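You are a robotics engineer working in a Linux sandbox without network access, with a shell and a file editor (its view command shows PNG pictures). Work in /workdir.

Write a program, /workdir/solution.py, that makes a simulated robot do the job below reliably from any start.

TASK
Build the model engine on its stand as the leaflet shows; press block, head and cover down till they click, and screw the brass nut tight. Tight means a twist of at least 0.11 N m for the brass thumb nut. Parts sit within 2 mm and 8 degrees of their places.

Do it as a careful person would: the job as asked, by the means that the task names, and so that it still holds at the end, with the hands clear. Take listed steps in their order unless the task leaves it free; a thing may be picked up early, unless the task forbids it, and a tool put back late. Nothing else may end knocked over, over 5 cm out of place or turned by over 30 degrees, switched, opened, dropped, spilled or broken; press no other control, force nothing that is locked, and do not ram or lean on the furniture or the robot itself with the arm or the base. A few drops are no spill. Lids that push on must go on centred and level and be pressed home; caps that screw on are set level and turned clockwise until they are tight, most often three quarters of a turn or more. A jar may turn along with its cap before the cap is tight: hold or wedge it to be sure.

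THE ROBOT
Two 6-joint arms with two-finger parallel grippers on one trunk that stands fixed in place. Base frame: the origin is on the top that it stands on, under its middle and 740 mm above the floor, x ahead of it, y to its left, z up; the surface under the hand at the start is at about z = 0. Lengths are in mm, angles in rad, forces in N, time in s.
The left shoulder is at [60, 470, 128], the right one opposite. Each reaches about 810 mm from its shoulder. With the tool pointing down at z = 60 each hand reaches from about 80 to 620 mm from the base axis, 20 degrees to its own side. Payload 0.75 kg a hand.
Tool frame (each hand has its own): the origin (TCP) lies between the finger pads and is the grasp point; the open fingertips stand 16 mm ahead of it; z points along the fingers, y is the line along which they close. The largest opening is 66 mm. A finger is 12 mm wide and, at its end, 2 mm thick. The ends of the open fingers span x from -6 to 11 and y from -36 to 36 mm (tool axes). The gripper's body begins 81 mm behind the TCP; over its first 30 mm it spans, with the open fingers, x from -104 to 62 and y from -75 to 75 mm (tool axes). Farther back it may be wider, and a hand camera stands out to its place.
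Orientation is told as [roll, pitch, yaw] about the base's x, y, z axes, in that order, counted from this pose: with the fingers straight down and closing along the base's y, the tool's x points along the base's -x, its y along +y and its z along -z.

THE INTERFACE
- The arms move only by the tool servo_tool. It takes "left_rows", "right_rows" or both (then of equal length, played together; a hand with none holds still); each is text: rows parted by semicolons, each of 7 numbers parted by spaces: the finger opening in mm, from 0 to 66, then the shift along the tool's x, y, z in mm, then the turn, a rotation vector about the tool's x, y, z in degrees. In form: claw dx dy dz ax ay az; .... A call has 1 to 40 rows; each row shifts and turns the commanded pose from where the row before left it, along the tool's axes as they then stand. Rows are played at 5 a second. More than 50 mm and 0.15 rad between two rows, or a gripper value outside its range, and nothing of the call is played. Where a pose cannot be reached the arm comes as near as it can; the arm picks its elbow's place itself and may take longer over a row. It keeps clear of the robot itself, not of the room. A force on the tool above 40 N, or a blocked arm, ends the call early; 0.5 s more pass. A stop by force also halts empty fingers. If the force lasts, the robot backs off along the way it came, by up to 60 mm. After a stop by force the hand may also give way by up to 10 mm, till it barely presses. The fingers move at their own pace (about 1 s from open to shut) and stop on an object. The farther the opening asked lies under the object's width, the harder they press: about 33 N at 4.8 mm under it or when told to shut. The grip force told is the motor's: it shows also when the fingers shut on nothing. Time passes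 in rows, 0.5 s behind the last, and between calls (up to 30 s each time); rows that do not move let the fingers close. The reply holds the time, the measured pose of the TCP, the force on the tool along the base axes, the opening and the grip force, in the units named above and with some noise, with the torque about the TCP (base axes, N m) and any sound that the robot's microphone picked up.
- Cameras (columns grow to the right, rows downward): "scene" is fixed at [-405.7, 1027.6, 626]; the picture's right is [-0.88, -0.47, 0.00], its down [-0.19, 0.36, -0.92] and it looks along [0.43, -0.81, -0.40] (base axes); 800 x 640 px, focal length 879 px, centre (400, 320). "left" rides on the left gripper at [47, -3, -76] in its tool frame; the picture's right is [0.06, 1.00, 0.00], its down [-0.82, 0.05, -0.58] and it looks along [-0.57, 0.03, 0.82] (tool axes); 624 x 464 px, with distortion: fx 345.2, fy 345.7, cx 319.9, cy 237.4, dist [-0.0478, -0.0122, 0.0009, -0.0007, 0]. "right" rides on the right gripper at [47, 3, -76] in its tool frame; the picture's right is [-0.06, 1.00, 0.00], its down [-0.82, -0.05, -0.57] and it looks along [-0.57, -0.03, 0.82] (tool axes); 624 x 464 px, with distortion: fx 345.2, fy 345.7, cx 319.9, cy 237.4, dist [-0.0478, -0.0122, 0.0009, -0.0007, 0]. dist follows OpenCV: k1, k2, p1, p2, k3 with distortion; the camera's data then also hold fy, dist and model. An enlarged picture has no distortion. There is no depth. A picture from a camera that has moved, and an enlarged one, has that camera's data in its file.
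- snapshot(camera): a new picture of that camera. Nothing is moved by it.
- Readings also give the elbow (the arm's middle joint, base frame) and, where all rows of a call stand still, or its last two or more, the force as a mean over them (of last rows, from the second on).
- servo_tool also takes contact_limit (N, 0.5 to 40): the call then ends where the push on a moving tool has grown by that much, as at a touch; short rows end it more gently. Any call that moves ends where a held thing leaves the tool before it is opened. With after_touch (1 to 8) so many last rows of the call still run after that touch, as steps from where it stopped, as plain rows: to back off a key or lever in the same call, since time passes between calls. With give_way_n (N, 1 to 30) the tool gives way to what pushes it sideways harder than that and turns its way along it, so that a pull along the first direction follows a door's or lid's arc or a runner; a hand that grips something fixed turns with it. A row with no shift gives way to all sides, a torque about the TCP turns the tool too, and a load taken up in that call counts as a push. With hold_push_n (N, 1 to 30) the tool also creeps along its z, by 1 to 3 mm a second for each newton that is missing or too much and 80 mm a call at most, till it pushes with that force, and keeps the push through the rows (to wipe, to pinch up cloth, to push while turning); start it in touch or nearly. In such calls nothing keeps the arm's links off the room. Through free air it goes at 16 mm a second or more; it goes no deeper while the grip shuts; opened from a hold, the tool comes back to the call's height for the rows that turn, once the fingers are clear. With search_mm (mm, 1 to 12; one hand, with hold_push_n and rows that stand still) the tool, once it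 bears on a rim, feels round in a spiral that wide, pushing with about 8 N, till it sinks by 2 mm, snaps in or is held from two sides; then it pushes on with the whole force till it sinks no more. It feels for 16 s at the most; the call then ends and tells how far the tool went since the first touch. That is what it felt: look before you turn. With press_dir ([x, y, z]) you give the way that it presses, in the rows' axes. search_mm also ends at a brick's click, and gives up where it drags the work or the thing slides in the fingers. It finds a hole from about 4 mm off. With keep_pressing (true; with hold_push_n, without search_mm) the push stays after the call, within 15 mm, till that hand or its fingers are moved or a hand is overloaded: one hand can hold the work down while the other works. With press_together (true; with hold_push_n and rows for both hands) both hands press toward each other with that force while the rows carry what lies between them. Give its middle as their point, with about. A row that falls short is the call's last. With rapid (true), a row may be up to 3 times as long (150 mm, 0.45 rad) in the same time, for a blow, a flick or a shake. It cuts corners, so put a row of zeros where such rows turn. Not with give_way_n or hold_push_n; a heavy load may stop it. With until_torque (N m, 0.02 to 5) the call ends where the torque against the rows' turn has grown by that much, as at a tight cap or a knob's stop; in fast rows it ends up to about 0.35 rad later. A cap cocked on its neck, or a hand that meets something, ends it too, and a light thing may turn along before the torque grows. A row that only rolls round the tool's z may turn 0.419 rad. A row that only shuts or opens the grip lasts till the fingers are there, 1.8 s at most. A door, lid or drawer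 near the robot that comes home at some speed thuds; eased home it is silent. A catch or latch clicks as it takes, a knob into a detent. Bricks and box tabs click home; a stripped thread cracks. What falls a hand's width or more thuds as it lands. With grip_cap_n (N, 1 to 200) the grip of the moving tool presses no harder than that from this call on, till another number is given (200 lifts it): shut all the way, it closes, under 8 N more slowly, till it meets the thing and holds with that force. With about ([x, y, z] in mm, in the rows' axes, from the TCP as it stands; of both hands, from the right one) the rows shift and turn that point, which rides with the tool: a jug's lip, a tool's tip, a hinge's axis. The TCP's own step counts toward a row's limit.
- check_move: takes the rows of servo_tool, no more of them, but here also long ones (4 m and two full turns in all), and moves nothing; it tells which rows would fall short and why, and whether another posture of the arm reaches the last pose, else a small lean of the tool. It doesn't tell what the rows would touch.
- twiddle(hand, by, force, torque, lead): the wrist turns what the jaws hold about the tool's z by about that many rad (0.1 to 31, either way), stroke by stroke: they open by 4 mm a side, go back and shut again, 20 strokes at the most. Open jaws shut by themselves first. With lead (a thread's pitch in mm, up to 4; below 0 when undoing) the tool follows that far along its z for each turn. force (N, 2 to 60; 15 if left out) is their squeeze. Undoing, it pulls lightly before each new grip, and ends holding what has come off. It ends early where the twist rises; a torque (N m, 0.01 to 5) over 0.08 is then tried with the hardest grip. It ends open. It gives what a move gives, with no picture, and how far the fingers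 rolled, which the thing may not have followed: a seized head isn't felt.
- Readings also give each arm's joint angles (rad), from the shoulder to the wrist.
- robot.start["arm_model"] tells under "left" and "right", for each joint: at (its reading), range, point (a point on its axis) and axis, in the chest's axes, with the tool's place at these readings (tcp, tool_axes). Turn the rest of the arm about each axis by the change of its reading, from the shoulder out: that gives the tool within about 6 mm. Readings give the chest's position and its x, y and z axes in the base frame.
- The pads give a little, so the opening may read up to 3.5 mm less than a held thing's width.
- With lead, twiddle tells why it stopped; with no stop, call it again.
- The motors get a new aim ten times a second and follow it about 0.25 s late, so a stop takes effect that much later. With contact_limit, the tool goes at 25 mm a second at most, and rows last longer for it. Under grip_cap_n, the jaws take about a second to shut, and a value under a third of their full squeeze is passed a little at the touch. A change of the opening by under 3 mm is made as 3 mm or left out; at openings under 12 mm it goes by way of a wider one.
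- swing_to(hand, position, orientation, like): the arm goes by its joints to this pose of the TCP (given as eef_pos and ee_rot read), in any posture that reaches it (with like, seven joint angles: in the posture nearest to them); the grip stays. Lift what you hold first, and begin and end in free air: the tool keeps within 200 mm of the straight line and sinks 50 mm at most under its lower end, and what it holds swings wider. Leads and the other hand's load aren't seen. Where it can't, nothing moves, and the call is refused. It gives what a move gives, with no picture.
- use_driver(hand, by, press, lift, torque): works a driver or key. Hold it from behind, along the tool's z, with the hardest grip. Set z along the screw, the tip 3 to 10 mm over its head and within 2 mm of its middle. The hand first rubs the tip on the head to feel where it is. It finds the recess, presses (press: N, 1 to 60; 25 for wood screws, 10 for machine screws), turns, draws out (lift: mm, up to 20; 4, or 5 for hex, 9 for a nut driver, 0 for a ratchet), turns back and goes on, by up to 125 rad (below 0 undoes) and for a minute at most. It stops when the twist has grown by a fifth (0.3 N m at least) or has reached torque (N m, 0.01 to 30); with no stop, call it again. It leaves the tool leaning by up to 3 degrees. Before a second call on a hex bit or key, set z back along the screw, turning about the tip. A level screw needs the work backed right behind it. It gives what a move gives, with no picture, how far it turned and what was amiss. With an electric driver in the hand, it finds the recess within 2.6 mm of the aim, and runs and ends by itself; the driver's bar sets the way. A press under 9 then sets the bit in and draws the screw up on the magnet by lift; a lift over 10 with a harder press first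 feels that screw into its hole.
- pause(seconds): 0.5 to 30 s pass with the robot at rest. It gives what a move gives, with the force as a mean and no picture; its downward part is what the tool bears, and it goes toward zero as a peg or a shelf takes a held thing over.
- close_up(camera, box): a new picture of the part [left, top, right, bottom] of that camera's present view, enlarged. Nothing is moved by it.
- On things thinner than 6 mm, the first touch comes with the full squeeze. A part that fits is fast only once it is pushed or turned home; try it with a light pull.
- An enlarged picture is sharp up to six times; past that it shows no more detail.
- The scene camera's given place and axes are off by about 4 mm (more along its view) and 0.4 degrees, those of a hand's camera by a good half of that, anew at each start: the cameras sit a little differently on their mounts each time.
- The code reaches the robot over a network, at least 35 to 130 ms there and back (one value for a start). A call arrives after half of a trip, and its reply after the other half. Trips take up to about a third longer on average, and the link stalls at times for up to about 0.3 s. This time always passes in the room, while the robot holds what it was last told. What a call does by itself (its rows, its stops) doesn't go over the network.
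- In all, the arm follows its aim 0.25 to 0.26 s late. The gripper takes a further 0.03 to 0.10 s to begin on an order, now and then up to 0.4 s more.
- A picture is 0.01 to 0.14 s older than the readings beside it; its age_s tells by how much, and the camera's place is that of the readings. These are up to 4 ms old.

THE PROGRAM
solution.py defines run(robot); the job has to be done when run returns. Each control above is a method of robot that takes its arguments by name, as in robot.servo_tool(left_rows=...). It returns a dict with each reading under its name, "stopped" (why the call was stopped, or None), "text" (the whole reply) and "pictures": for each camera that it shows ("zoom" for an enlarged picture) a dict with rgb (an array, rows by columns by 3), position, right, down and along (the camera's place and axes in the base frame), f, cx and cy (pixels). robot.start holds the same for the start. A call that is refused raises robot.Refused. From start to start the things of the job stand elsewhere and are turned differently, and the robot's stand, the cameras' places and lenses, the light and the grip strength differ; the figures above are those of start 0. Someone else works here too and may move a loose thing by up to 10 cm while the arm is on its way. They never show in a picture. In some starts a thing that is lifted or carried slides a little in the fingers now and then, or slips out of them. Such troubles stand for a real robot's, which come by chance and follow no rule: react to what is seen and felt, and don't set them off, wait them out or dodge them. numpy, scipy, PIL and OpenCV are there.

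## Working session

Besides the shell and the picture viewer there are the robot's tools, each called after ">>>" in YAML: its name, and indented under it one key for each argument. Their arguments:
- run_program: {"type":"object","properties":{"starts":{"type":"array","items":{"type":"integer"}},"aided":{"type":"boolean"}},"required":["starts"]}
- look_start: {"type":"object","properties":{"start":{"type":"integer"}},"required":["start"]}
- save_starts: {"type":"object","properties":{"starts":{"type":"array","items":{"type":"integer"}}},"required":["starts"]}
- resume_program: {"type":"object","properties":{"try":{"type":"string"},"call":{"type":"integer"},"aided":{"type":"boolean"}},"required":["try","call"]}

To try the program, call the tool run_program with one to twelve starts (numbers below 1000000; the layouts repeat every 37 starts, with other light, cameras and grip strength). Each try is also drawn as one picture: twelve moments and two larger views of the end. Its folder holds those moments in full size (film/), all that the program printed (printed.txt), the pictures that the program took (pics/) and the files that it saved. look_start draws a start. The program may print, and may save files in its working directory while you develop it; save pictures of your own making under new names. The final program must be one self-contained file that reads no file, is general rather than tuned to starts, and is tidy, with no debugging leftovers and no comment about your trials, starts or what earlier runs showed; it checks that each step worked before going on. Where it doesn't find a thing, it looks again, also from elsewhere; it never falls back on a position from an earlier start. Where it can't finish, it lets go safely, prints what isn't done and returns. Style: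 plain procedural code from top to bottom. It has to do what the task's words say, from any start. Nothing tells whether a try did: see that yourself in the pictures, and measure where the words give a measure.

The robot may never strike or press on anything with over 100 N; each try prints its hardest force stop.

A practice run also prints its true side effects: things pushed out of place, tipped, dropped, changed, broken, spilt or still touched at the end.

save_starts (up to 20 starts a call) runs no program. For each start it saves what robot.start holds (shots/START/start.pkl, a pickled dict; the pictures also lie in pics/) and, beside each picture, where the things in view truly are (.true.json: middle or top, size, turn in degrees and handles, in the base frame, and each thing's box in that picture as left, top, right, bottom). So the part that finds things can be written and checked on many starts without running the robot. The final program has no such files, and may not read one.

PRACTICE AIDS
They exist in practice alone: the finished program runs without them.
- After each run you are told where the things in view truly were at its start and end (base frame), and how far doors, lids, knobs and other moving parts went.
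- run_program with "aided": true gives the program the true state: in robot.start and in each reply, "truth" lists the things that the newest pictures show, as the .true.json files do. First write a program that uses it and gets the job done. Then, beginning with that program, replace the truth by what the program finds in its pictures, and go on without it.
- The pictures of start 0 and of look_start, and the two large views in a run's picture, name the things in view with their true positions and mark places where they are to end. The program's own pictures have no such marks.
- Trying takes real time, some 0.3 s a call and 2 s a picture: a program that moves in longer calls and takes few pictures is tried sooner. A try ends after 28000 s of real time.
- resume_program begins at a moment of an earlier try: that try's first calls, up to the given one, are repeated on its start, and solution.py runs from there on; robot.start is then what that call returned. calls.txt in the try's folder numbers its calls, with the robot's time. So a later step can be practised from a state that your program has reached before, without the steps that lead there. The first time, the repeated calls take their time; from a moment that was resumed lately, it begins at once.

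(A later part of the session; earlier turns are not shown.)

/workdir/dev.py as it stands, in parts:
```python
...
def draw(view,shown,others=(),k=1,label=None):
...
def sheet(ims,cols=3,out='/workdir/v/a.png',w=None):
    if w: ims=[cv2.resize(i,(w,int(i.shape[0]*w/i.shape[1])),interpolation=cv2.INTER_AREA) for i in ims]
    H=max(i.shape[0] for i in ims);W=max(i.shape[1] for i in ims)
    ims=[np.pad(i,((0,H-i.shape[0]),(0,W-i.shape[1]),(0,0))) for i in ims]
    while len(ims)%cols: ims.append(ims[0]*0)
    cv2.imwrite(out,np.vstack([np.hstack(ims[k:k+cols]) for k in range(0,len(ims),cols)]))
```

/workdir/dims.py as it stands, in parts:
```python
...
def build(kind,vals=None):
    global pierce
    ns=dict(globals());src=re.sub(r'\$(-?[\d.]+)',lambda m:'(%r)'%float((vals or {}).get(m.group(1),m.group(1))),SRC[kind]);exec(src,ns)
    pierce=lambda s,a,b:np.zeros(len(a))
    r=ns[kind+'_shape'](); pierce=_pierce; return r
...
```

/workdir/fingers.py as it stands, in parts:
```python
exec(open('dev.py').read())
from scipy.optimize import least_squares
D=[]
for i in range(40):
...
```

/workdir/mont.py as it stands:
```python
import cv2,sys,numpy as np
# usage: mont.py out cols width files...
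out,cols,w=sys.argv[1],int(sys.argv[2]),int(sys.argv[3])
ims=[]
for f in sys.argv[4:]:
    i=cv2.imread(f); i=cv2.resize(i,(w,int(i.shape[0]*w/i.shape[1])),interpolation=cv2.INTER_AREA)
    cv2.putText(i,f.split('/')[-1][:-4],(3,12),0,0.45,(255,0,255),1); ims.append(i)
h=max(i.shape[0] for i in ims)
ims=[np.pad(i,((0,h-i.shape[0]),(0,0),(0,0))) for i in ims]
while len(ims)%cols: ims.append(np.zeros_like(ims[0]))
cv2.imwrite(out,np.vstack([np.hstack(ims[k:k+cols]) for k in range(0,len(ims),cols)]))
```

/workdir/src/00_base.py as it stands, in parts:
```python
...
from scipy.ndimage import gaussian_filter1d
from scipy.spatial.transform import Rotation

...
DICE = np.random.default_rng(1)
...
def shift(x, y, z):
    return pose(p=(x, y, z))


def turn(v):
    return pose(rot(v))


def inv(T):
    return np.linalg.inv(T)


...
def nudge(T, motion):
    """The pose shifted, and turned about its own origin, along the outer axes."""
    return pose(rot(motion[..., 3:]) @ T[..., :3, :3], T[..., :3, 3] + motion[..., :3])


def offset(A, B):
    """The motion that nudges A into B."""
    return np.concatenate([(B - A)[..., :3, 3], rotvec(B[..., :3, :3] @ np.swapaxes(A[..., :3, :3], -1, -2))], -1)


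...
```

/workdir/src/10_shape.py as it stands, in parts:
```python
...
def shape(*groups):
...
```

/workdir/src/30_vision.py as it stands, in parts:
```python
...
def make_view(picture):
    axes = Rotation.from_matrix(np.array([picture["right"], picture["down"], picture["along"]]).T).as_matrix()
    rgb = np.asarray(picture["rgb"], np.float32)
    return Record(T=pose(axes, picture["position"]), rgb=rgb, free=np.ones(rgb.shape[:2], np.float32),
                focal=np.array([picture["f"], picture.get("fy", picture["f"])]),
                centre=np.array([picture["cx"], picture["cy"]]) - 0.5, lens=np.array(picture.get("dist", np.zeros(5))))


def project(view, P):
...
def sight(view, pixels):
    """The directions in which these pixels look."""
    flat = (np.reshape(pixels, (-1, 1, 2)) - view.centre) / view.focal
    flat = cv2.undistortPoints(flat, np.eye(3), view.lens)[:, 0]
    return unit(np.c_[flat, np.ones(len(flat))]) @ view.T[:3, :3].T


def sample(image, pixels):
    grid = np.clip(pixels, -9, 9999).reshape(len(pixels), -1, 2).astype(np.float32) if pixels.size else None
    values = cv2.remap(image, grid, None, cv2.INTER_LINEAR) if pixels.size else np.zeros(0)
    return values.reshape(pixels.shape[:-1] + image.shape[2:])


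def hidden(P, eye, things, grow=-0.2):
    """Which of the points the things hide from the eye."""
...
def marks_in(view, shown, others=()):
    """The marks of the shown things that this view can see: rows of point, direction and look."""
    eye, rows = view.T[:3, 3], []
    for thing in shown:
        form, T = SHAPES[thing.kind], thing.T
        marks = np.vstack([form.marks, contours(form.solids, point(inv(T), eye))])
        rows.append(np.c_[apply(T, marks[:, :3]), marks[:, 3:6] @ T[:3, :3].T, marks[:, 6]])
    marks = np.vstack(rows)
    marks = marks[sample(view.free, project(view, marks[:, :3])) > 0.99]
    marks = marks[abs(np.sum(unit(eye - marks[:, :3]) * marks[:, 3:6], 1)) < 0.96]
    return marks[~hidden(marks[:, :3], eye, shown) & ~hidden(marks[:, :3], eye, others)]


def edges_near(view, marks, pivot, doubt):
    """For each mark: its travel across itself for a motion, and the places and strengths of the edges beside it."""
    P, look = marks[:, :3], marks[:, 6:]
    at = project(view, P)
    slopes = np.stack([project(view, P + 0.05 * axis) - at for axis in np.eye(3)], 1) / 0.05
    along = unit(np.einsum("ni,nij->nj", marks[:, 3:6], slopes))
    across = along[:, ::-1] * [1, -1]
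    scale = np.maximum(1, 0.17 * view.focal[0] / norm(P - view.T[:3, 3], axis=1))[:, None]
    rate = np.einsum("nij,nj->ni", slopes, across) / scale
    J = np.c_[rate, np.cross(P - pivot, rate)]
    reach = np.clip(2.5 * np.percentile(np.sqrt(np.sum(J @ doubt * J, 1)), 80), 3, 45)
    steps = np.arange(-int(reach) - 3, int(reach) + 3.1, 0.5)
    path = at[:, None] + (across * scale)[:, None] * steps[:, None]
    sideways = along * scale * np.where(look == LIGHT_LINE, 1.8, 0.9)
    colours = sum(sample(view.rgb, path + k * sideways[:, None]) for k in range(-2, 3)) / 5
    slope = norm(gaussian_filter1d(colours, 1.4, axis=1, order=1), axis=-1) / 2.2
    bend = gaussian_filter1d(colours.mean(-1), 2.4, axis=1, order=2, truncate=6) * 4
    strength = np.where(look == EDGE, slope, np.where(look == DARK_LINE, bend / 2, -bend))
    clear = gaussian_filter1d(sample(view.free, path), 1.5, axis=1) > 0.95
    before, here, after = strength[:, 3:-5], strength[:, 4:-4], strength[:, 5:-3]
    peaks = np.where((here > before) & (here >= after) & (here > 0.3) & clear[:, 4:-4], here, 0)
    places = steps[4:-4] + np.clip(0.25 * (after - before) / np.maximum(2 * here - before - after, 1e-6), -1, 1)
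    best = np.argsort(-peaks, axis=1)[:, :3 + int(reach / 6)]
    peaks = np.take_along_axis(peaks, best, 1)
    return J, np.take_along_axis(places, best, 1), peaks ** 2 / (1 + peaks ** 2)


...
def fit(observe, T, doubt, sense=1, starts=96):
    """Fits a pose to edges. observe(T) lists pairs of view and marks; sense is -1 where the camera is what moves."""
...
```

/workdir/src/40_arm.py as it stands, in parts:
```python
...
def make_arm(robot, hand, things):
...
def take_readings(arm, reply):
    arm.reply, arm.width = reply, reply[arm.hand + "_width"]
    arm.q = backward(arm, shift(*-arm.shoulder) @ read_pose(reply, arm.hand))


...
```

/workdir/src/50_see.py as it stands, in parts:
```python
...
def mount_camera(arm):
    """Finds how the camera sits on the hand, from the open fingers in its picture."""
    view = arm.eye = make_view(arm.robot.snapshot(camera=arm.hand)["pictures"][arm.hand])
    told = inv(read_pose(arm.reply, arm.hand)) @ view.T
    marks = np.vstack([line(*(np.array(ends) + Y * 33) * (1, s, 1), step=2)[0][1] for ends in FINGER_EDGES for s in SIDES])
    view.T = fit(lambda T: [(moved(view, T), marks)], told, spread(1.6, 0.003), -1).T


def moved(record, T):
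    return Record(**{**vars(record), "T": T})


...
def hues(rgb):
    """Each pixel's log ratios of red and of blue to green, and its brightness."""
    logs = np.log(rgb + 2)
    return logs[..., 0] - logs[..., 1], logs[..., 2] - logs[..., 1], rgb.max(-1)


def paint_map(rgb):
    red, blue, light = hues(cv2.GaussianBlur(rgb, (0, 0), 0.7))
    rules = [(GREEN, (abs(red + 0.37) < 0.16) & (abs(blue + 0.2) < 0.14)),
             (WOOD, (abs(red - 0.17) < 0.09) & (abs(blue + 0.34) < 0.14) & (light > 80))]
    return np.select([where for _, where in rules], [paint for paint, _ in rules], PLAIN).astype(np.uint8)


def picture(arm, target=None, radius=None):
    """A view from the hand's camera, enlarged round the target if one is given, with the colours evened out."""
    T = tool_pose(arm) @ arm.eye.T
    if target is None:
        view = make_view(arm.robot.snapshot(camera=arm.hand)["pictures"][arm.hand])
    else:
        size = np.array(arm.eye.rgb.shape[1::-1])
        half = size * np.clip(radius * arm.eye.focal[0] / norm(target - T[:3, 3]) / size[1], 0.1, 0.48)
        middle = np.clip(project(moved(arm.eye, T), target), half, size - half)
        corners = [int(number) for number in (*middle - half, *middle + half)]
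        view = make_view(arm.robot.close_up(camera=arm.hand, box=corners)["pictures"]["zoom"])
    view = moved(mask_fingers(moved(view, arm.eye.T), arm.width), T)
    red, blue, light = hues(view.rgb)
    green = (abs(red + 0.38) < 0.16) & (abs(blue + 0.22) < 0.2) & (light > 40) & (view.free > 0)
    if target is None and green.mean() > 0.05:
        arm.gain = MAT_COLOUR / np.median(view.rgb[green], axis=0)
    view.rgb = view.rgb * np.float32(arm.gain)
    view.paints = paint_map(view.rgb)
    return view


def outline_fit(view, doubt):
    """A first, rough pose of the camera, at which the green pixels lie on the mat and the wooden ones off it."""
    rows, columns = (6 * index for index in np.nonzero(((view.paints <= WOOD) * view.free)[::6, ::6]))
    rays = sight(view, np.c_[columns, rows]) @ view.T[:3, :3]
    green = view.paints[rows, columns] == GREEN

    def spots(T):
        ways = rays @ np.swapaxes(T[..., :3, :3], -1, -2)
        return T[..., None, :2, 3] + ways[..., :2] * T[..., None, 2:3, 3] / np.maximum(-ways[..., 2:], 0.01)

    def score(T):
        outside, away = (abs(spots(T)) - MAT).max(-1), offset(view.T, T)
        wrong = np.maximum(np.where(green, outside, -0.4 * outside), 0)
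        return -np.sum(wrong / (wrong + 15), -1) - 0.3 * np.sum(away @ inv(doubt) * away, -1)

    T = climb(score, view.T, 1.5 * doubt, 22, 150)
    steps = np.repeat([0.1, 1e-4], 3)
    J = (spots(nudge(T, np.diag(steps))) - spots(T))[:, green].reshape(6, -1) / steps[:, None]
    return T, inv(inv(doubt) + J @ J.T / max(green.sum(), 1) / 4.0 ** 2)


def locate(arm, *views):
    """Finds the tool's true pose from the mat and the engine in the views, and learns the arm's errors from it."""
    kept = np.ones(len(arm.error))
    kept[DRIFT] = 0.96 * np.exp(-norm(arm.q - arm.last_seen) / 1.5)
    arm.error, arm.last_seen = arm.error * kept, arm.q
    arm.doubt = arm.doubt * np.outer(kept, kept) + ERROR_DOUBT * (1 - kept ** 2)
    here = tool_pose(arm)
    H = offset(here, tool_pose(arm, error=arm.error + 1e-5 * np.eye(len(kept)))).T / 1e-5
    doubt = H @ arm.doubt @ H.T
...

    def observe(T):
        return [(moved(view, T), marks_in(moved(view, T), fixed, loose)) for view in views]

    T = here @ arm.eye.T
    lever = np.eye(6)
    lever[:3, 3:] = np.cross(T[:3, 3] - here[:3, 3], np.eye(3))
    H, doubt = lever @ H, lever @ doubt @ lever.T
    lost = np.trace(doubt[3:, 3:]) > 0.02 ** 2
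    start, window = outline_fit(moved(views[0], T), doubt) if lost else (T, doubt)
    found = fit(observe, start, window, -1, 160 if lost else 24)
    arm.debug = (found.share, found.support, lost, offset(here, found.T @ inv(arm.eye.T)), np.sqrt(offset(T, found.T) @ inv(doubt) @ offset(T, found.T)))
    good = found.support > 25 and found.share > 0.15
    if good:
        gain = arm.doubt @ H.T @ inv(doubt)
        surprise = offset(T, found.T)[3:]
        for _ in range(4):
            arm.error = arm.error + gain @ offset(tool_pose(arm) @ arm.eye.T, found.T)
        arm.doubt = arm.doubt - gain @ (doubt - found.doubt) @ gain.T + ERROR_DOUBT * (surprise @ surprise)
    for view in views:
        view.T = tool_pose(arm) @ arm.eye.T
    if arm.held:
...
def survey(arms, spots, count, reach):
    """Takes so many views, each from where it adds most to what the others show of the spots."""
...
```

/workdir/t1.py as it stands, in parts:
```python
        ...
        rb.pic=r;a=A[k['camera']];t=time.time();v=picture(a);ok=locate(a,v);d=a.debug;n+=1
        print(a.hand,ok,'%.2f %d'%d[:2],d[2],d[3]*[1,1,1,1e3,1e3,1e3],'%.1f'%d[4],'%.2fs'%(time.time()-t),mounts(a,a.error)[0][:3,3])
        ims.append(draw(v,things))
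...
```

View /workdir/v/a.png

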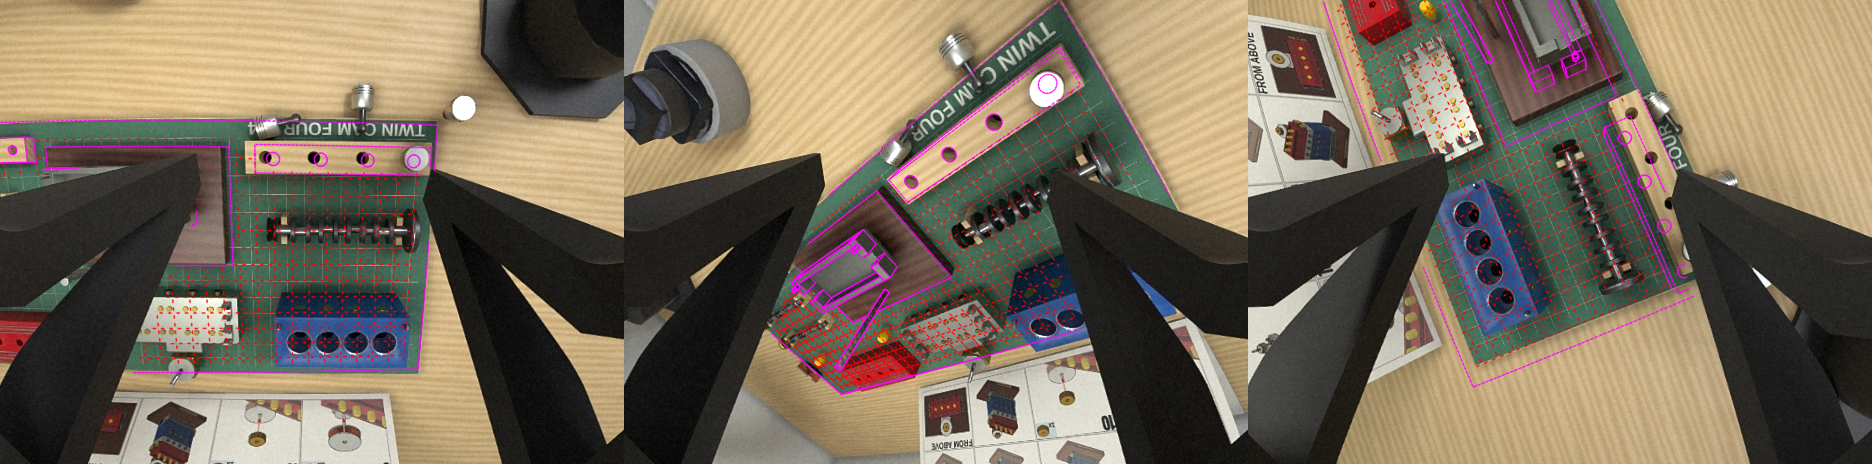

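```bash
cd /workdir && python - <<'E'
s=open('src/30_vision.py').read()
s=s.replace('''    marks = marks[sample(view.free, project(view, marks[:, :3])) > 0.99]
''','''    pixels = project(view, marks[:, :3])
    marks = marks[(sample(view.free, pixels) > 0.99) & ((marks[:, 6] != LIGHT_LINE) | (sample(view.mat, pixels) > 0.9))]
''')
s=s.replace("np.where(look == DARK_LINE, bend / 2, -bend))","np.where(look == DARK_LINE, bend / 2, -1.5 * bend * sample(view.mat, path)))")
s=s.replace("free=np.ones(rgb.shape[:2], np.float32),","free=np.ones(rgb.shape[:2], np.float32), mat=0 * rgb[..., 0],")
open('src/30_vision.py','w').write(s)
s=open('src/50_see.py').read()
s=s.replace('''    view.paints = paint_map(view.rgb)
''','''    view.paints = paint_map(view.rgb)
    brush = np.ones((3 + 2 * int(view.focal[0] / 300),) * 2)
    view.mat = cv2.erode(cv2.morphologyEx(np.float32(view.paints == GREEN), cv2.MORPH_CLOSE, brush), np.ones((3, 3)))
''')
s=s.replace("    found = fit(observe, start,","    arm.st=start\n    found = fit(observe, start,")
open('src/50_see.py','w').write(s)
E
cat > t2.py <<'E'
exec(open('dev.py').read())
log=pickle.load(open(sys.argv[1],'rb'))
class Rb:
    start=log[0][2]; pic=start
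    def snapshot(s,camera): return s.pic
rb=Rb()
things=[Record(kind='mat',T=np.eye(4),landmark=True),Record(kind='stand',T=SUMP,landmark=True)]
A={h:make_arm(rb,h,things) for h in('left','right')}
for a in A.values(): mount_camera(a)
ims=[]
for name,k,r in log[1:]:
    if name=='servo_tool':
        for a in A.values(): take_readings(a,r)
    if name=='snapshot':
        rb.pic=r;a=A[k['camera']];a.error*=0;a.doubt=ERROR_DOUBT.copy();t=time.time();v=picture(a);ok=locate(a,v);d=a.debug
        m=marks_in(v,things)[:,:3];e=norm(project(v,m)-project(moved(v,a.st),m),axis=1)
        print('%.2f %d %.1f/%.1f'%(*d[:2],e.mean(),e.max()),end=' | ');ims.append((d[0],draw(v,things,label='%.2f'%d[0])))
        if len(ims)>=40: break
sheet([i for _,i in sorted(ims,key=lambda p:p[0])[:6]])
E
python t2.py runs/007_start22/log.pkl
```

```text
0.72 648 10.9/22.3 | 0.74 699 3.9/12.7 | 0.68 1036 7.9/12.7 | 0.36 319 16.3/26.4 | 0.26 308 7.0/14.5 | 0.43 249 15.7/41.0 | 0.28 334 12.3/29.3 | 0.44 251 12.8/29.9 | 0.29 258 8.6/16.8 | 0.31 451 3.9/8.2 | 0.22 139 9.5/19.3 | 0.46 586 13.8/24.2 | 0.32 245 6.5/12.3 | 0.69 919 9.9/18.4 | 0.80 5 3272.3/3858.8 | 0.30 260 9.8/30.0 | 0.32 373 6.9/13.7 | 0.28 208 9.7/19.6 | 0.47 412 5.0/10.2 | 0.29 102 20.9/27.2 | 0.38 325 6.4/13.1 | 0.75 810 6.2/12.8 | 0.31 256 3.7/8.1 | 0.75 618 8.4/24.9 | 0.33 381 6.7/20.3 | 0.30 238 8.7/21.2 | 0.59 828 6.6/17.2 | 0.27 464 8.1/17.3 | 0.30 228 8.9/17.7 | 0.42 197 22.7/46.7 | 0.29 363 6.9/18.2 | 0.66 1266 5.5/8.1 | 0.30 333 2.9/10.3 | 0.76 813 11.4/21.4 | 0.30 315 4.0/7.6 | 0.75 858 5.3/13.9 | 0.32 424 5.2/9.8 | 0.65 1152 13.2/27.6 | 0.79 365 3.5/9.1 | 0.79 633 9.6/14.0 | 
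```

```bash
cd /workdir && python - <<'E'
s=open('src/50_see.py').read()
a=s.index('def outline_fit');b=s.index('def locate')
s=s[:a]+'''def outline_fit(view, doubt):
    """A first, rough pose of the camera, at which the green pixels lie on the mat and the wooden ones off it."""
    green, wood = (cv2.morphologyEx((view.paints == paint) * view.free, cv2.MORPH_OPEN, np.ones((5, 5)))
                   for paint in (GREEN, WOOD))
    if green.mean() < 0.02:
        return view.T, doubt
    cv2.fillConvexPoly(wood, cv2.convexHull(cv2.findNonZero(green)), 0)
    pixels = DICE.permutation(cv2.findNonZero(green + wood)[:, 0])[:15000]
    sides = (green - wood)[pixels[:, 1], pixels[:, 0]]
    rays, root = sight(view, pixels) @ view.T[:3, :3], np.linalg.cholesky(doubt)

    def outside(motion):
        T = nudge(view.T, root @ motion)
        ways = rays @ T[:3, :3].T
        return (abs(T[:2, 3] + ways[:, :2] * T[2, 3] / np.maximum(-ways[:, 2:], 0.05)) - MAT).max(1)

    motion = np.zeros(6)
    for scale in 30, 4:
        motion = least_squares(lambda m: np.r_[np.maximum(sides * outside(m) + 2, 0), 5 * m], motion, loss="cauchy",
                               f_scale=scale, ftol=1e-4, max_nfev=40).x
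    rim = abs(outside(motion)) < 5
    J = np.array([outside(motion + 1e-5 * way) - outside(motion) for way in np.eye(6)])[:, rim] / 1e-5
    return nudge(view.T, root @ motion), root @ inv(np.eye(6) + J @ J.T / max(rim.sum(), 1) / 0.7 ** 2) @ root.T


'''+s[b:]
open('src/50_see.py','w').write(s)
s=open('src/00_base.py').read()
s=s.replace("from scipy.spatial","from scipy.optimize import least_squares\nfrom scipy.spatial")
open('src/00_base.py','w').write(s)
E
time python t2.py runs/007_start22/log.pkl
```

```text
0.72 647 1.2/3.0 | 0.74 699 1.1/3.3 | 0.68 1040 1.3/2.3 | 0.71 681 3.0/9.2 | 0.72 740 2.1/4.3 | 0.84 459 1.8/5.1 | 0.32 310 5.5/10.0 | 0.78 484 3.8/15.3 | 0.61 417 2.9/6.4 | 0.32 463 4.3/7.6 | 0.67 457 4.3/8.9 | 0.70 906 1.9/3.0 | 0.29 174 2.5/6.1 | 0.70 918 3.3/8.6 | 0.63 316 3.5/6.5 | 0.64 810 12.4/20.5 | 0.72 576 1.4/3.2 | 0.82 660 1.5/2.8 | 0.63 590 1.3/3.5 | 0.79 589 1.0/1.3 | 0.77 505 1.0/2.2 | 0.75 810 0.8/1.9 | 0.29 207 4.2/8.9 | 0.75 618 0.8/3.1 | 0.33 234 5.7/11.7 | 0.84 654 3.0/5.0 | 0.59 828 16.8/44.2 | 0.67 1021 4.2/8.7 | 0.76 437 1.6/3.3 | 0.80 380 12.2/20.0 | 0.65 954 2.6/5.6 | 0.66 1267 6.7/16.8 | 0.32 273 14.3/28.1 | 0.76 813 1.9/3.5 | 0.72 644 2.0/3.5 | 0.75 859 0.2/0.5 | 0.27 234 1.4/2.6 | 0.25 424 3.8/11.7 | 0.79 365 0.7/1.3 | 0.79 633 1.7/2.9 | 
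real	0m19.120s
user	0m35.539s
sys	0m0.291s
```

View /workdir/v/a.png

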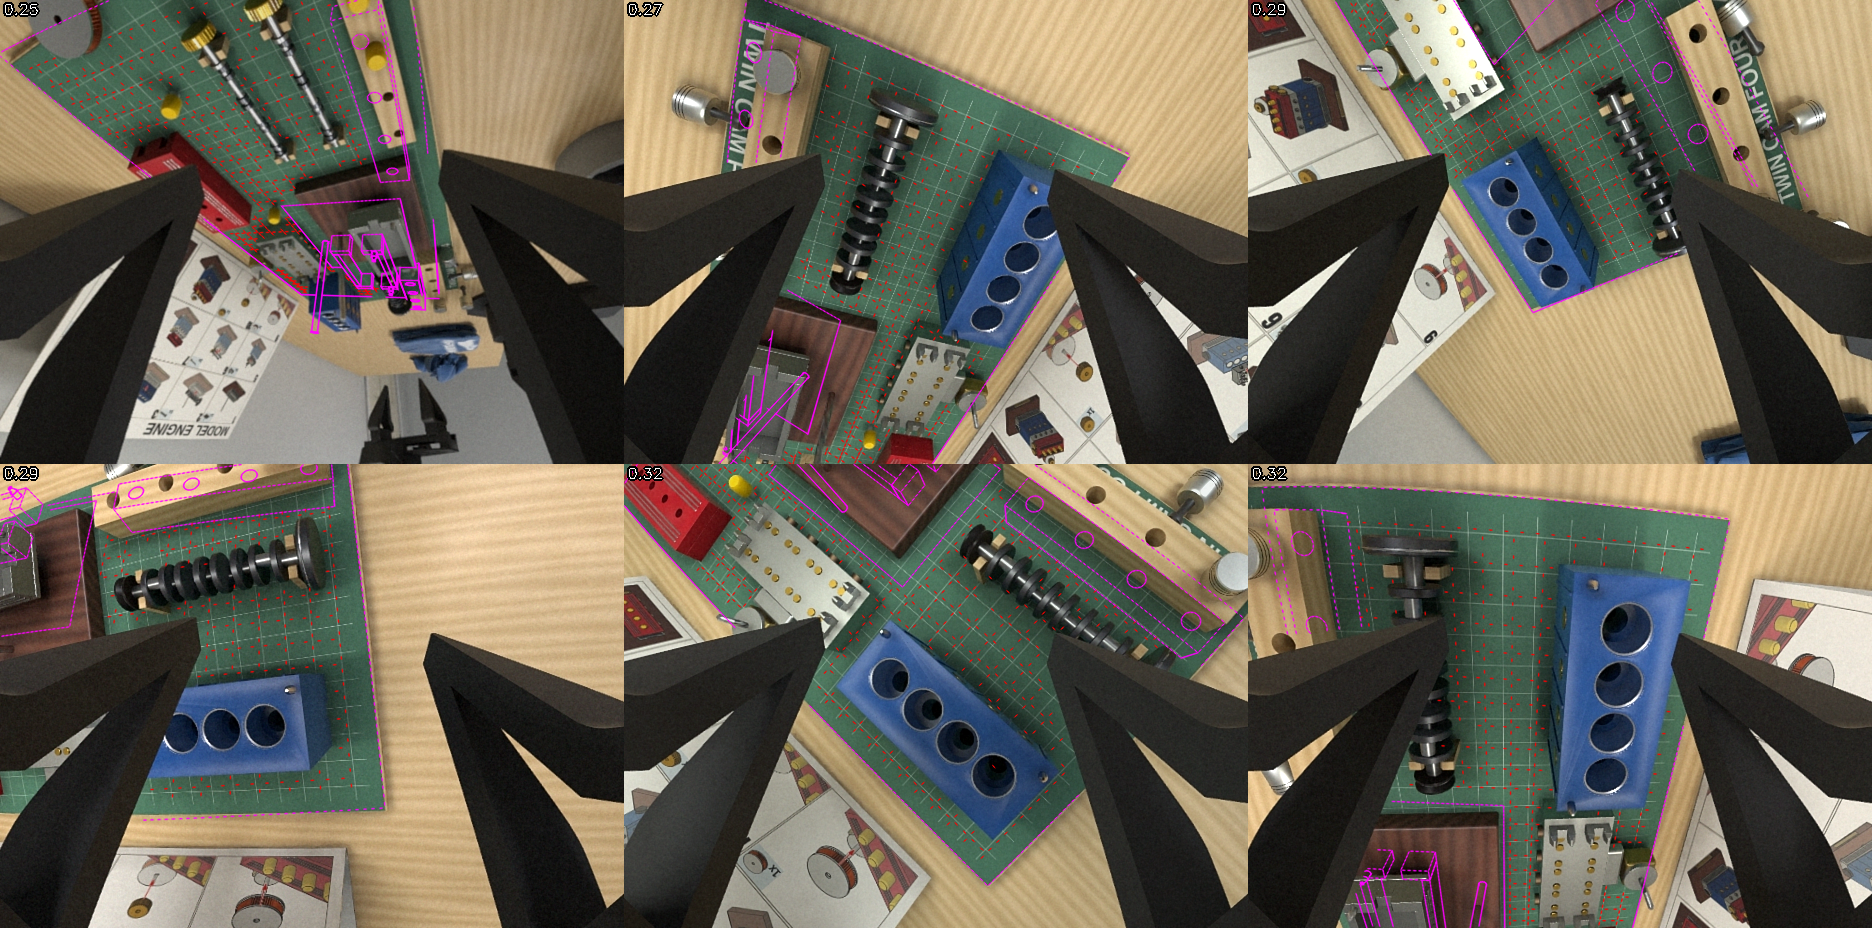

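```bash
cd /workdir && python - <<'E'
s=open('src/50_see.py').read()
s=s.replace("cv2.MORPH_OPEN, np.ones((5, 5)))","cv2.MORPH_OPEN, np.ones((3, 3)))")
a=s.index('    arm.st=start');b=s.index('    if good:')
s=s[:a]+'''    arm.st=start
    for widening, starts in (1, 160 if lost else 24), (6, 200):
        found = fit(observe, start, widening * window, -1, starts)
        good = found.support > 30 and found.share > 0.47
        if good:
            break
    arm.debug = (found.share, found.support, lost, offset(here, found.T @ inv(arm.eye.T)), np.sqrt(offset(T, found.T) @ inv(doubt) @ offset(T, found.T)), widening)
'''+s[b:]
s=s.replace("np.trace(doubt[3:, 3:]) > 0.02 ** 2","np.trace(doubt[3:, 3:]) > 0.012 ** 2")
open('src/50_see.py','w').write(s)
E
sed -i "s/'%.1f'%d\[4\],/'%.1f'%d[4],d[5],/" t1.py; python t1.py runs/007_start22/log.pkl left 25;python t1.py runs/009_start21/log.pkl right 25
```

```text
[ 46.52  -0.98 -75.9 ] [ 60.  470.  128.1] 305.874794646437 299.96768159253423 199.72468550482188 0.19593364553012294
[ 46.06   4.39 -76.  ] [  60.  -470.   128.1] 305.91771769546136 299.981732777181 199.72228218203398 0.1960306805792852
left True 0.72 647 True [  5.13 -31.51  -1.25  -2.61 -28.77 -46.58] 0.8 1 0.29s [-471.5  -252.41  117.65]
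left True 0.68 1040 True [ 2.29 -2.63 -0.44 15.34  0.05  8.1 ] 0.8 1 0.30s [-466.87 -259.08  117.11]
left True 0.72 740 True [-0.44  1.31  0.96  5.    2.    0.98] 0.9 1 0.24s [-466.56 -259.21  117.52]
left True 0.73 562 False [-0.42  0.18 -0.21 -3.26 -0.39 -0.26] 1.1 1 0.08s [-465.78 -259.05  117.14]
left True 0.61 417 False [ 0.03 -0.13 -0.05  2.72  2.21 -0.07] 0.8 1 0.08s [-465.5  -259.2   116.94]
left True 0.67 456 False [-0.35  0.45  0.26 -4.49 -4.31  1.62] 2.0 1 0.08s [-464.   -259.95  117.36]
left True 0.73 462 False [ 0.6  -0.81  0.41  0.3  -1.42 -0.37] 0.9 1 0.07s [-464.09 -259.83  117.16]
left True 0.63 316 False [-0.57 -0.39 -0.47 -0.24  0.26  2.44] 1.7 1 0.07s [-464.41 -259.64  117.8 ]
left True 0.72 575 False [ 0.39  0.24  0.25 -1.23  1.72 -2.42] 1.5 1 0.08s [-464.65 -259.41  117.94]
left True 0.63 590 False [-0.02 -0.23  0.65  2.79  3.3   0.42] 1.6 1 0.08s [-465.02 -259.79  117.9 ]
left True 0.77 506 False [ 0.09  0.81 -0.    0.36 -2.7   1.  ] 2.0 1 0.07s [-464.98 -259.43  118.06]
left True 0.69 450 False [-0.51  0.29 -0.41 -1.43  1.06 -1.42] 1.5 1 0.08s [-465.33 -259.5   117.74]
left True 0.73 681 False [-0.19 -0.09 -0.18 -3.74  0.4  -2.34] 1.3 1 0.09s [-465.57 -259.39  117.72]
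left True 0.73 1086 False [-0.25 -0.4   0.63  1.35 -0.24  0.32] 1.5 1 0.11s [-465.63 -259.51  117.66]
left True 0.76 436 False [ 0.05  0.85 -0.13 -0.96 -1.09 -0.57] 1.6 1 0.07s [-465.52 -259.19  117.61]
left True 0.65 954 False [-0.05 -0.39  0.34 -1.09  1.    0.7 ] 0.9 1 0.12s [-465.62 -259.4   117.81]
left True 0.72 494 False [ 0.37 -0.09 -0.59 -0.17 -2.46 -2.2 ] 1.7 1 0.08s [-465.8  -259.41  118.03]
left True 0.71 643 False [-0.03  0.37  0.26 -1.05  0.21  0.5 ] 1.1 1 0.08s [-465.72 -259.34  118.05]
left True 0.70 733 False [-0.21 -0.15  0.05  1.85 -0.61  0.34] 1.1 1 0.10s [-465.71 -259.39  118.02]
left True 0.78 365 False [-0.17  0.07  0.21 -1.76 -0.88  0.84] 1.0 1 0.06s [-465.72 -259.4   118.05]
left True 0.65 707 False [-0.22 -0.24  0.46  0.02 -2.35 -1.12] 1.3 1 0.10s [-465.82 -259.47  118.19]
left True 0.67 411 False [ 0.39  0.28 -0.28 -1.23  1.75 -0.96] 1.7 1 0.07s [-465.73 -259.4   118.  ]
left True 0.66 564 False [-0.21 -0.05  0.06 -0.36 -1.24 -0.67] 0.8 1 0.08s [-465.81 -259.38  117.99]
left True 0.67 811 False [ 0.21 -0.08  0.22 -0.66 -0.21  1.87] 1.1 1 0.10s [-465.79 -259.48  117.99]
left True 0.74 862 False [ 0.18 -0.17  0.07  0.08  0.3  -0.27] 0.4 1 0.10s [-465.76 -259.49  118.  ]
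[ 46.12  -1.94 -74.74] [ 60.  469.9 127.8] 305.9297468374071 300.0023999904001 199.8228715637927 0.19580273742984416
[ 48.81   3.51 -80.66] [  60.  -470.1  127.8] 305.8852562645019 300.0087165400365 199.71775083852714 0.19583081537703478
right False 0.35 350 True [ 202.18   19.32  -59.71 -110.14  205.72  124.06] 8.0 6 0.77s [ 470.1 -230.   117.8]
{'position': array([ 298.5, -198.7,  288.7]), 'right': array([-1.  ,  0.04,  0.05]), 'down': array([0.05, 0.05, 1.  ]), 'along': array([ 0.04,  1.  , -0.06]), 'f': 586.2, 'cx': 284.7, 'cy': 101.1, 'age_s': 0.049} {'position': array([ 298.5, -198.7,  288.7]), 'right': array([-1.  ,  0.04,  0.05]), 'down': array([0.05, 0.05, 1.  ]), 'along': array([ 0.04,  1.  , -0.06]), 'f': 345.2, 'cx': 319.9, 'cy': 237.4, 'fy': 345.7, 'dist': array([-0.05, -0.01,  0.  , -0.  ,  0.  ]), 'model': 'radial', 'age_s': 0.032}
right False 0.34 337 True [220.45  25.   -78.72 -93.28 237.44 145.15] 9.6 6 0.92s [ 470.1 -230.   117.8]
right False 0.32 322 True [ 250.72   36.18  -84.06 -123.31  255.92  152.5 ] 10.4 6 0.62s [ 470.1 -230.   117.8]
right False 0.34 335 True [ 196.34   20.58  -66.08 -100.77  223.78  135.88] 8.5 6 0.74s [ 470.1 -230.   117.8]
right False 0.33 325 True [ 187.52   16.92  -56.75 -107.64  202.97  123.49] 7.7 6 0.67s [ 470.1 -230.   117.8]
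right False 0.34 344 True [ 202.24   20.02  -59.88 -110.43  205.13  126.45] 8.0 6 0.61s [ 470.1 -230.   117.8]
right True 0.60 342 True [ 10.52 -28.54   2.66 -67.03  -8.63  -3.46] 1.4 1 0.36s [ 479.88 -257.6   118.61]
right True 0.61 344 False [-0.85 -0.2  -0.64  1.31  0.13 -0.27] 0.8 1 0.07s [ 477.99 -259.41  118.55]
right True 0.81 501 True [  0.48   3.09   2.38 -14.42 -49.98  30.24] 1.8 1 0.20s [ 480.1  -250.73  118.51]
right True 0.72 471 True [ 0.08  2.05 -0.84  5.92 -0.88 -0.62] 0.8 1 0.24s [ 479.11 -249.18  118.58]
right True 0.80 563 False [ 0.15 -2.03 -0.28 -7.26 -3.32 -2.1 ] 2.1 1 0.08s [ 476.92 -250.64  117.71]
right True 0.79 653 False [-0.65 -0.38 -1.1  -0.32 -1.93 -1.08] 1.3 1 0.08s [ 475.97 -251.15  117.25]
right True 0.77 641 False [-0.59 -0.34 -0.34 -0.71 -1.76  0.21] 1.3 1 0.08s [ 476.02 -251.37  117.29]
right True 0.79 666 False [-0.01 -0.52  0.49  6.74 -0.21 -0.28] 1.7 1 0.08s [ 476.36 -251.6   117.78]
right True 0.72 558 False [-0.13  0.34 -0.71 -0.88  0.14 -1.29] 1.1 1 0.08s [ 476.27 -251.25  117.47]
right True 0.68 1211 False [-0.39  0.13 -0.34  2.36  0.28  0.33] 1.0 1 0.13s [ 476.09 -251.15  117.21]
right True 0.80 600 False [ 0.75 -0.08 -0.02 -0.23  0.96 -1.95] 1.2 1 0.08s [ 476.31 -251.36  117.18]
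right True 0.72 776 False [ 0.03 -0.28 -0.55  0.1  -1.47  0.4 ] 1.0 1 0.10s [ 476.21 -251.54  117.13]
right True 0.78 788 False [ 0.63 -0.01  0.15 -0.91  3.34 -0.35] 1.3 1 0.09s [ 476.   -251.91  116.83]
right True 0.77 603 False [ 0.24  0.32 -0.46  1.7   0.16 -1.41] 1.3 1 0.08s [ 476.02 -251.77  116.58]
right True 0.78 538 False [-0.23 -0.06  0.52  2.57 -3.    0.72] 1.7 1 0.07s [ 476.22 -251.6   116.7 ]
right True 0.81 365 False [-0.73 -0.29  0.43 -1.69 -0.63 -0.8 ] 1.6 1 0.06s [ 476.08 -251.79  116.8 ]
right True 0.91 196 False [ 0.23 -0.54  0.48  0.33 -1.83 -0.26] 1.4 1 0.05s [ 476.12 -252.    117.1 ]
right True 0.77 158 False [-1.06 -0.18  0.52 -1.04 -6.1  -0.54] 2.7 1 0.05s [ 475.84 -252.37  117.03]
right True 0.86 217 False [ 0.35  0.24  0.77  0.53  1.4  -0.23] 1.4 1 0.05s [ 475.98 -252.29  117.12]
```

```bash
cd /workdir && df -h . | tail -1 && cat > build.sh <<'E'
#!/bin/bash
# build.sh [extra files]: solution.py = src + extras
cd /workdir; cat src/*.py "$@" > solution.py; python -c "import ast;ast.parse(open('solution.py').read())"
E
chmod +x build.sh; cat > x_survey.py <<'E'
import pickle
np.set_printoptions(precision=2,suppress=True,linewidth=200)
class Logged:
    def __init__(s,robot): s.r=robot; s.start=robot.start; s.Refused=robot.Refused; s.truth={}; s.note(robot.start); s.raw=[]
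    def note(s,r):
        for t in r.get('truth',[]): s.truth[(t['name'],tuple(np.round(np.array(t['centre'])/1)))]=t
    def __getattr__(s,name):
        def f(**k):
            r=getattr(s.r,name)(**k); s.note(r); return r
        return f
def run(robot):
    robot=Logged(robot)
    things=[Record(kind='room',T=np.eye(4),landmark=False),Record(kind='robot',T=ROUGH_BASE,landmark=False),Record(kind='leaflet',T=shift(0,175,TABLE)@turn(-.38*X),landmark=False),
      Record(kind='mat',T=np.eye(4),landmark=True),Record(kind='stand',T=SUMP,landmark=True)]
    arms=[make_arm(robot,h,things) for h in('left','right')]
    for a in arms: mount_camera(a)
    spots=np.array([(x,y,5) for x in range(-450,451,36) for y in range(-270,251,36)],float)
    spots=spots[~hidden(spots,np.array([0,-60,500.]),things)]
    views=survey(arms,spots[(abs(spots[:,:2])<MAT+30).all(1)],2,400)+survey(arms,spots,12,350)
    for v in views: v.rgb=cv2.imencode('.png',np.clip(v.rgb*100,0,65535).astype(np.uint16)//100)[1]; v.free=v.free>0; del v.mat,v.paints
    for a in arms: print(a.lead*1000,a.reply['t'])
    pickle.dump(dict(views=views,truth=list(robot.truth.values()),arms=[{k:v for k,v in vars(a).items() if k not in('robot','things','eye')}|dict(eyeT=a.eye.T) for a in arms]),open('survey.pkl','wb'))
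E
./build.sh x_survey.py
```

```text
/dev/vda        252G  2.3G   79G   3% /
```

>>> run_program:
  starts: [0,11]
  aided: true

```text
start 0: the program ran to its end; ended at 37 s after 30 calls; force stops 0; side effects: none; picture: runs/010_start0/film.png
truly, at the start (base frame, mm): crankshaft middle [185.0, 223.0, 34.0], turned -90.0 degrees; piston middle [66.0, 290.0, 14.0], turned 102.0 degrees; piston middle [112.0, 242.0, 36.0], turned -90.0 degrees; piston middle [64.0, 228.0, 23.0], turned -28.0 degrees; piston middle [77.0, 156.0, 22.0], turned -12.0 degrees; camshaft middle [95.0, -313.0, 16.0], turned 180.0 degrees; camshaft middle [208.0, -209.0, 25.0], turned -90.0 degrees; spark plug boot middle [288.0, -261.0, 23.0], turned 173.0 degrees; spark plug boot middle [146.0, -200.0, 23.0], turned 9.0 degrees; spark plug boot middle [33.0, -257.0, 13.0], turned -115.0 degrees; air cleaner middle [327.0, -319.0, 16.0], turned -63.0 degrees; cylinder block middle [305.0, 200.0, 37.0], turned -79.0 degrees; cylinder head middle [311.0, 45.0, 39.0], turned -90.0 degrees; cam cover middle [297.0, -144.0, 24.0], turned 60.0 degrees; brass thumb nut middle [262.0, -303.0, 17.0], turned 119.0 degrees; engine leaflet middle [492.0, 13.0, 133.0], turned -89.0 degrees
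truly, at the end (base frame, mm): crankshaft middle [185.0, 223.0, 34.0], turned -90.0 degrees; piston middle [66.0, 290.0, 14.0], turned 102.0 degrees; piston middle [112.0, 242.0, 36.0], turned -90.0 degrees; piston middle [64.0, 228.0, 23.0], turned -28.0 degrees; piston middle [77.0, 156.0, 22.0], turned -12.0 degrees; camshaft middle [95.0, -313.0, 16.0], turned 180.0 degrees; camshaft middle [208.0, -209.0, 25.0], turned -90.0 degrees; spark plug boot middle [73.0, -125.0, 23.0], turned 45.0 degrees; spark plug boot middle [288.0, -261.0, 23.0], turned 173.0 degrees; spark plug boot middle [146.0, -200.0, 23.0], turned 9.0 degrees; spark plug boot middle [33.0, -257.0, 13.0], turned -115.0 degrees; air cleaner middle [327.0, -319.0, 16.0], turned -63.0 degrees; cylinder block middle [305.0, 200.0, 37.0], turned -79.0 degrees; cylinder head middle [311.0, 45.0, 39.0], turned -90.0 degrees; cam cover middle [297.0, -144.0, 24.0], turned 60.0 degrees; brass thumb nut middle [262.0, -303.0, 17.0], turned 119.0 degrees
 (np.float64(0.6250180617955345), np.float64(1256.91132227082), np.True_, array([-1.52, -2.31, -0.24,  0.  ,  0.02, -0.01]), np.float64(1.3569851644592357), 1)
left [-359.46 -163.99  352.52] (np.float64(0.5887718182459409), np.float64(905.5310564622571), np.False_, array([ 4.39, -3.29,  1.91, -0.  , -0.  ,  0.  ]), np.float64(1.9290966018509967), 1)
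left [-371.34   85.08  335.25] (np.float64(0.7871614816725664), np.float64(362.09428156938054), np.False_, array([ 0.46, -1.31,  0.06, -0.  ,  0.  , -0.  ]), np.float64(0.8469992372030537), 1)
left [-421.44   31.02  332.82] (np.float64(0.6282350842751964), np.float64(824.8726656533329), np.False_, array([ 0.14, -0.2 ,  0.09, -0.  , -0.  ,  0.  ]), np.float64(2.0354155609861224), 1)
left [ -25.66 -222.51  306.85] (np.float64(0.6441270478120479), np.float64(705.9632444020045), np.False_, array([ 0.49, -0.2 ,  0.69,  0.  , -0.  , -0.  ]), np.float64(0.9232497711682414), 1)
left [-199.03 -210.25  330.71] (np.float64(0.5956454874987095), np.float64(1037.0187937352532), np.False_, array([-0.48,  0.51, -0.18, -0.  , -0.  ,  0.  ]), np.float64(1.1029109943612463), 1)
right [425.54  93.06 336.01] (np.float64(0.5118036168565908), np.float64(217.00473354719452), np.True_, array([ 26.55,   6.02, -11.83,  -0.02,   0.1 ,   0.02]), np.float64(25.11486549778789), 1)
right [445.26 -19.   338.78] (np.float64(0.31107577477682224), np.float64(420.88552327304046), np.True_, array([-10.09,  34.85, -28.03,  -0.13,  -0.01,   0.01]), np.float64(19.721466573494393), 6)
right [315.25  37.53 340.25] (np.float64(0.7551029260478197), np.float64(746.0416909352458), np.True_, array([-20.91,  -2.21,   1.65,   0.01,  -0.09,   0.01]), np.float64(12.499447583279244), 1)
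right [ 311.66 -110.99  326.4 ] (np.float64(0.8404569296508928), np.float64(390.8124722876652), np.True_, array([-10.37,  22.71, -10.51,  -0.09,  -0.01,  -0.07]), np.float64(11.829675423853303), 1)
right [ 104.98 -168.44  354.49] (np.float64(0.6233031863164259), np.float64(779.1289828955323), np.True_, array([ 14.15, -41.98,  10.03,  -0.09,   0.11,   0.03]), np.float64(12.37496448933275), 6)
right [ 250.01 -346.16  329.93] (np.float64(0.28523991636695006), np.float64(436.9875518741675), np.True_, array([-117.7 ,    9.61,  107.04,   -0.17,   -0.11,   -0.08]), np.float64(45.81301607225484), 6)
[[  4.14  -8.13 -16.16  -8.69   4.94  -2.22]
 [  3.74  10.26   3.33  -2.88   6.66   2.44]] 21.4
[[ -5.46 -10.3   -9.07   1.42  -0.52  -5.  ]
 [ -1.69   9.18   1.41   4.21   6.5   -2.43]] 36.5

start 11: the program ran to its end; ended at 41 s after 30 calls; force stops 0; side effects: none; picture: runs/010_start11/film.png
truly, at the start (base frame, mm): crankshaft middle [335.0, 173.0, 34.0], turned -90.0 degrees; piston middle [301.0, 176.0, 30.0], turned 80.0 degrees; piston middle [330.0, 276.0, 17.0], turned -124.0 degrees; piston middle [232.0, 288.0, 23.0], turned 176.0 degrees; piston middle [298.0, 126.0, 28.0], turned -108.0 degrees; camshaft middle [308.0, -259.0, 25.0], turned -90.0 degrees; camshaft middle [358.0, -259.0, 25.0], turned -90.0 degrees; spark plug boot middle [493.0, -325.0, 23.0], turned 15.0 degrees; spark plug boot middle [291.0, -169.0, 23.0], turned 175.0 degrees; spark plug boot middle [252.0, -264.0, 25.0], turned -90.0 degrees; spark plug boot middle [244.0, -349.0, 23.0], turned 82.0 degrees; air cleaner middle [310.0, -380.0, 13.0], turned -135.0 degrees; cylinder block middle [440.0, 173.0, 48.0], turned -90.0 degrees; cylinder head middle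 [461.0, -5.0, 39.0], turned -90.0 degrees; cam cover middle [459.0, -162.0, 24.0], turned -48.0 degrees; brass thumb nut middle [555.0, -272.0, 7.0], turned 59.0 degrees
truly, at the end (base frame, mm): crankshaft middle [335.0, 173.0, 34.0], turned -90.0 degrees; piston middle [301.0, 176.0, 30.0], turned 80.0 degrees; piston middle [330.0, 276.0, 17.0], turned -124.0 degrees; piston middle [232.0, 288.0, 23.0], turned 176.0 degrees; piston middle [298.0, 126.0, 28.0], turned -108.0 degrees; camshaft middle [308.0, -259.0, 25.0], turned -90.0 degrees; camshaft middle [358.0, -259.0, 25.0], turned -90.0 degrees; spark plug boot middle [493.0, -325.0, 23.0], turned 15.0 degrees; spark plug boot middle [291.0, -169.0, 23.0], turned 175.0 degrees; spark plug boot middle [252.0, -264.0, 25.0], turned -90.0 degrees; spark plug boot middle [244.0, -349.0, 23.0], turned 82.0 degrees; air cleaner middle [310.0, -380.0, 13.0], turned -135.0 degrees; cylinder block middle [440.0, 173.0, 48.0], turned -90.0 degrees; cylinder head middle [461.0, -5.0, 39.0], turned -90.0 degrees; cam cover middle [459.0, -162.0, 24.0], turned -48.0 degrees; brass thumb nut middle [555.0, -272.0, 7.0], turned 59.0 degrees
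3.41,  -1.18,  -0.01,  -0.05,  -0.03]), np.float64(1.677858027021109), 1)
left [-248.43 -150.13  349.78] (np.float64(0.6952215195622559), np.float64(1368.8911720180818), np.True_, array([-3.81,  0.68, -0.79, -0.  ,  0.  , -0.  ]), np.float64(0.9918136146237191), 1)
left [-375.81  -32.21  324.65] (np.float64(0.6415238017091679), np.float64(1182.9698903517055), np.True_, array([-1.47, -2.5 , -0.11,  0.01, -0.01,  0.  ]), np.float64(0.826213707480347), 1)
left [-469.3    88.28  333.22] (np.float64(0.7619054250814166), np.float64(435.04799772148885), np.False_, array([ 0.08,  0.99, -2.92, -0.  , -0.  , -0.  ]), np.float64(1.8536878337998441), 1)
left [-457.48  -77.87  320.68] (np.float64(0.6268898201376176), np.float64(1161.6268367150055), np.False_, array([ 0.68, -1.22,  0.32, -0.  ,  0.  ,  0.  ]), np.float64(1.9519329962022782), 1)
left [-120.28 -247.43  332.81] (np.float64(0.66510900065431), np.float64(999.658827983428), np.False_, array([ 0.24,  1.6 ,  0.25,  0.  , -0.  ,  0.  ]), np.float64(1.5166217699659919), 1)
left [-275.21 -295.    349.9 ] (np.float64(0.6309806991962155), np.float64(862.5506158012265), np.False_, array([ 0.18, -0.78, -0.22, -0.  ,  0.  , -0.  ]), np.float64(1.3965908371452356), 1)
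right [271.22 165.92 353.15] (0.0, 0.0, np.True_, array([89.19,  5.04, -6.17, -0.02,  0.33, -0.02]), np.float64(37.522265826570234), 6)
right [373.53 101.71 341.06] (np.float64(0.8948701817471576), np.float64(180.76377671292585), np.True_, array([-3.79, -4.79,  0.82, -0.  ,  0.  ,  0.01]), np.float64(1.927463171630778), 1)
right [275.06 -38.99 354.67] (np.float64(0.7498997456177082), np.float64(656.9121771611124), np.True_, array([ 0.41,  3.11, -0.12, -0.01, -0.  ,  0.  ]), np.float64(1.86119014858678), 1)
right [107.19 -92.42 354.19] (np.float64(0.8081319598675444), np.float64(724.0862360413198), np.False_, array([-0.58, -0.44,  0.82, -0.  ,  0.  , -0.  ]), np.float64(1.5430481087838472), 1)
right [ 319.07 -257.89  328.86] (np.float64(0.6442869977769877), np.float64(1127.5022461097285), np.True_, array([ 5.02, -1.78, -0.65,  0.  , -0.  , -0.  ]), np.float64(1.4674513114473153), 1)
right [468.13  73.29 325.85] (np.float64(0.7283840133917265), np.float64(719.6434052310258), np.False_, array([-0.45,  0.09, -0.92,  0.  ,  0.  , -0.  ]), np.float64(1.708328070160676), 1)
[[ -0.05  -7.3  -10.39  -4.44  -0.42   0.83]
 [ -1.62  10.08   1.65   2.22   7.61   0.63]] 22.2
[[  5.23  -5.66 -10.92  -3.32  -3.3    0.95]
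 [  1.93   9.63   0.26  -7.34   6.02   4.26]] 41.3
```

```bash
cd /workdir && cat >> dev.py <<'E'
def load(path):
    d=pickle.load(open(path,'rb'))
    for v in d['views']:
        v.rgb=cv2.imdecode(v.rgb,-1).astype(np.float32); v.free=v.free.astype(np.float32); colour_view(v)
    return d
E
python - <<'E'
s=open('/workdir/src/50_see.py').read()
s=s.replace('''def paint_map(rgb):
    red, blue, light = hues(cv2.GaussianBlur(rgb, (0, 0), 0.7))''','''def colour_view(view):
    """Tells each pixel's paint, and where the bare mat shows."""
    red, blue, light = hues(cv2.GaussianBlur(view.rgb, (0, 0), 0.7))''')
s=s.replace('''    return np.select([where for _, where in rules], [paint for paint, _ in rules], PLAIN).astype(np.uint8)
''','''    view.paints = np.select([where for _, where in rules], [paint for paint, _ in rules], PLAIN).astype(np.uint8)
    brush = np.ones((3 + 2 * int(view.focal[0] / 300),) * 2)
    view.mat = cv2.erode(cv2.morphologyEx(np.float32(view.paints == GREEN), cv2.MORPH_CLOSE, brush), np.ones((3, 3)))
''')
a=s.index("    view.paints = paint_map(view.rgb)");b=s.index("    return view\n",a)
s=s[:a]+"    colour_view(view)\n"+s[b:]
open('/workdir/src/50_see.py','w').write(s)
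E
python mont.py v/a.png 4 460 runs/010_start0/pics/*.png; ls runs/010_start0/pics | head -3; head -5 runs/010_start0/calls.txt | cut -c1-300
```

```text
000_left.json
000_left.png
000_right.json
1 0.1 s snapshot
2 0.1 s snapshot
3 3.0 s servo_tool
4 3.1 s snapshot
5 6.9 s servo_tool
```

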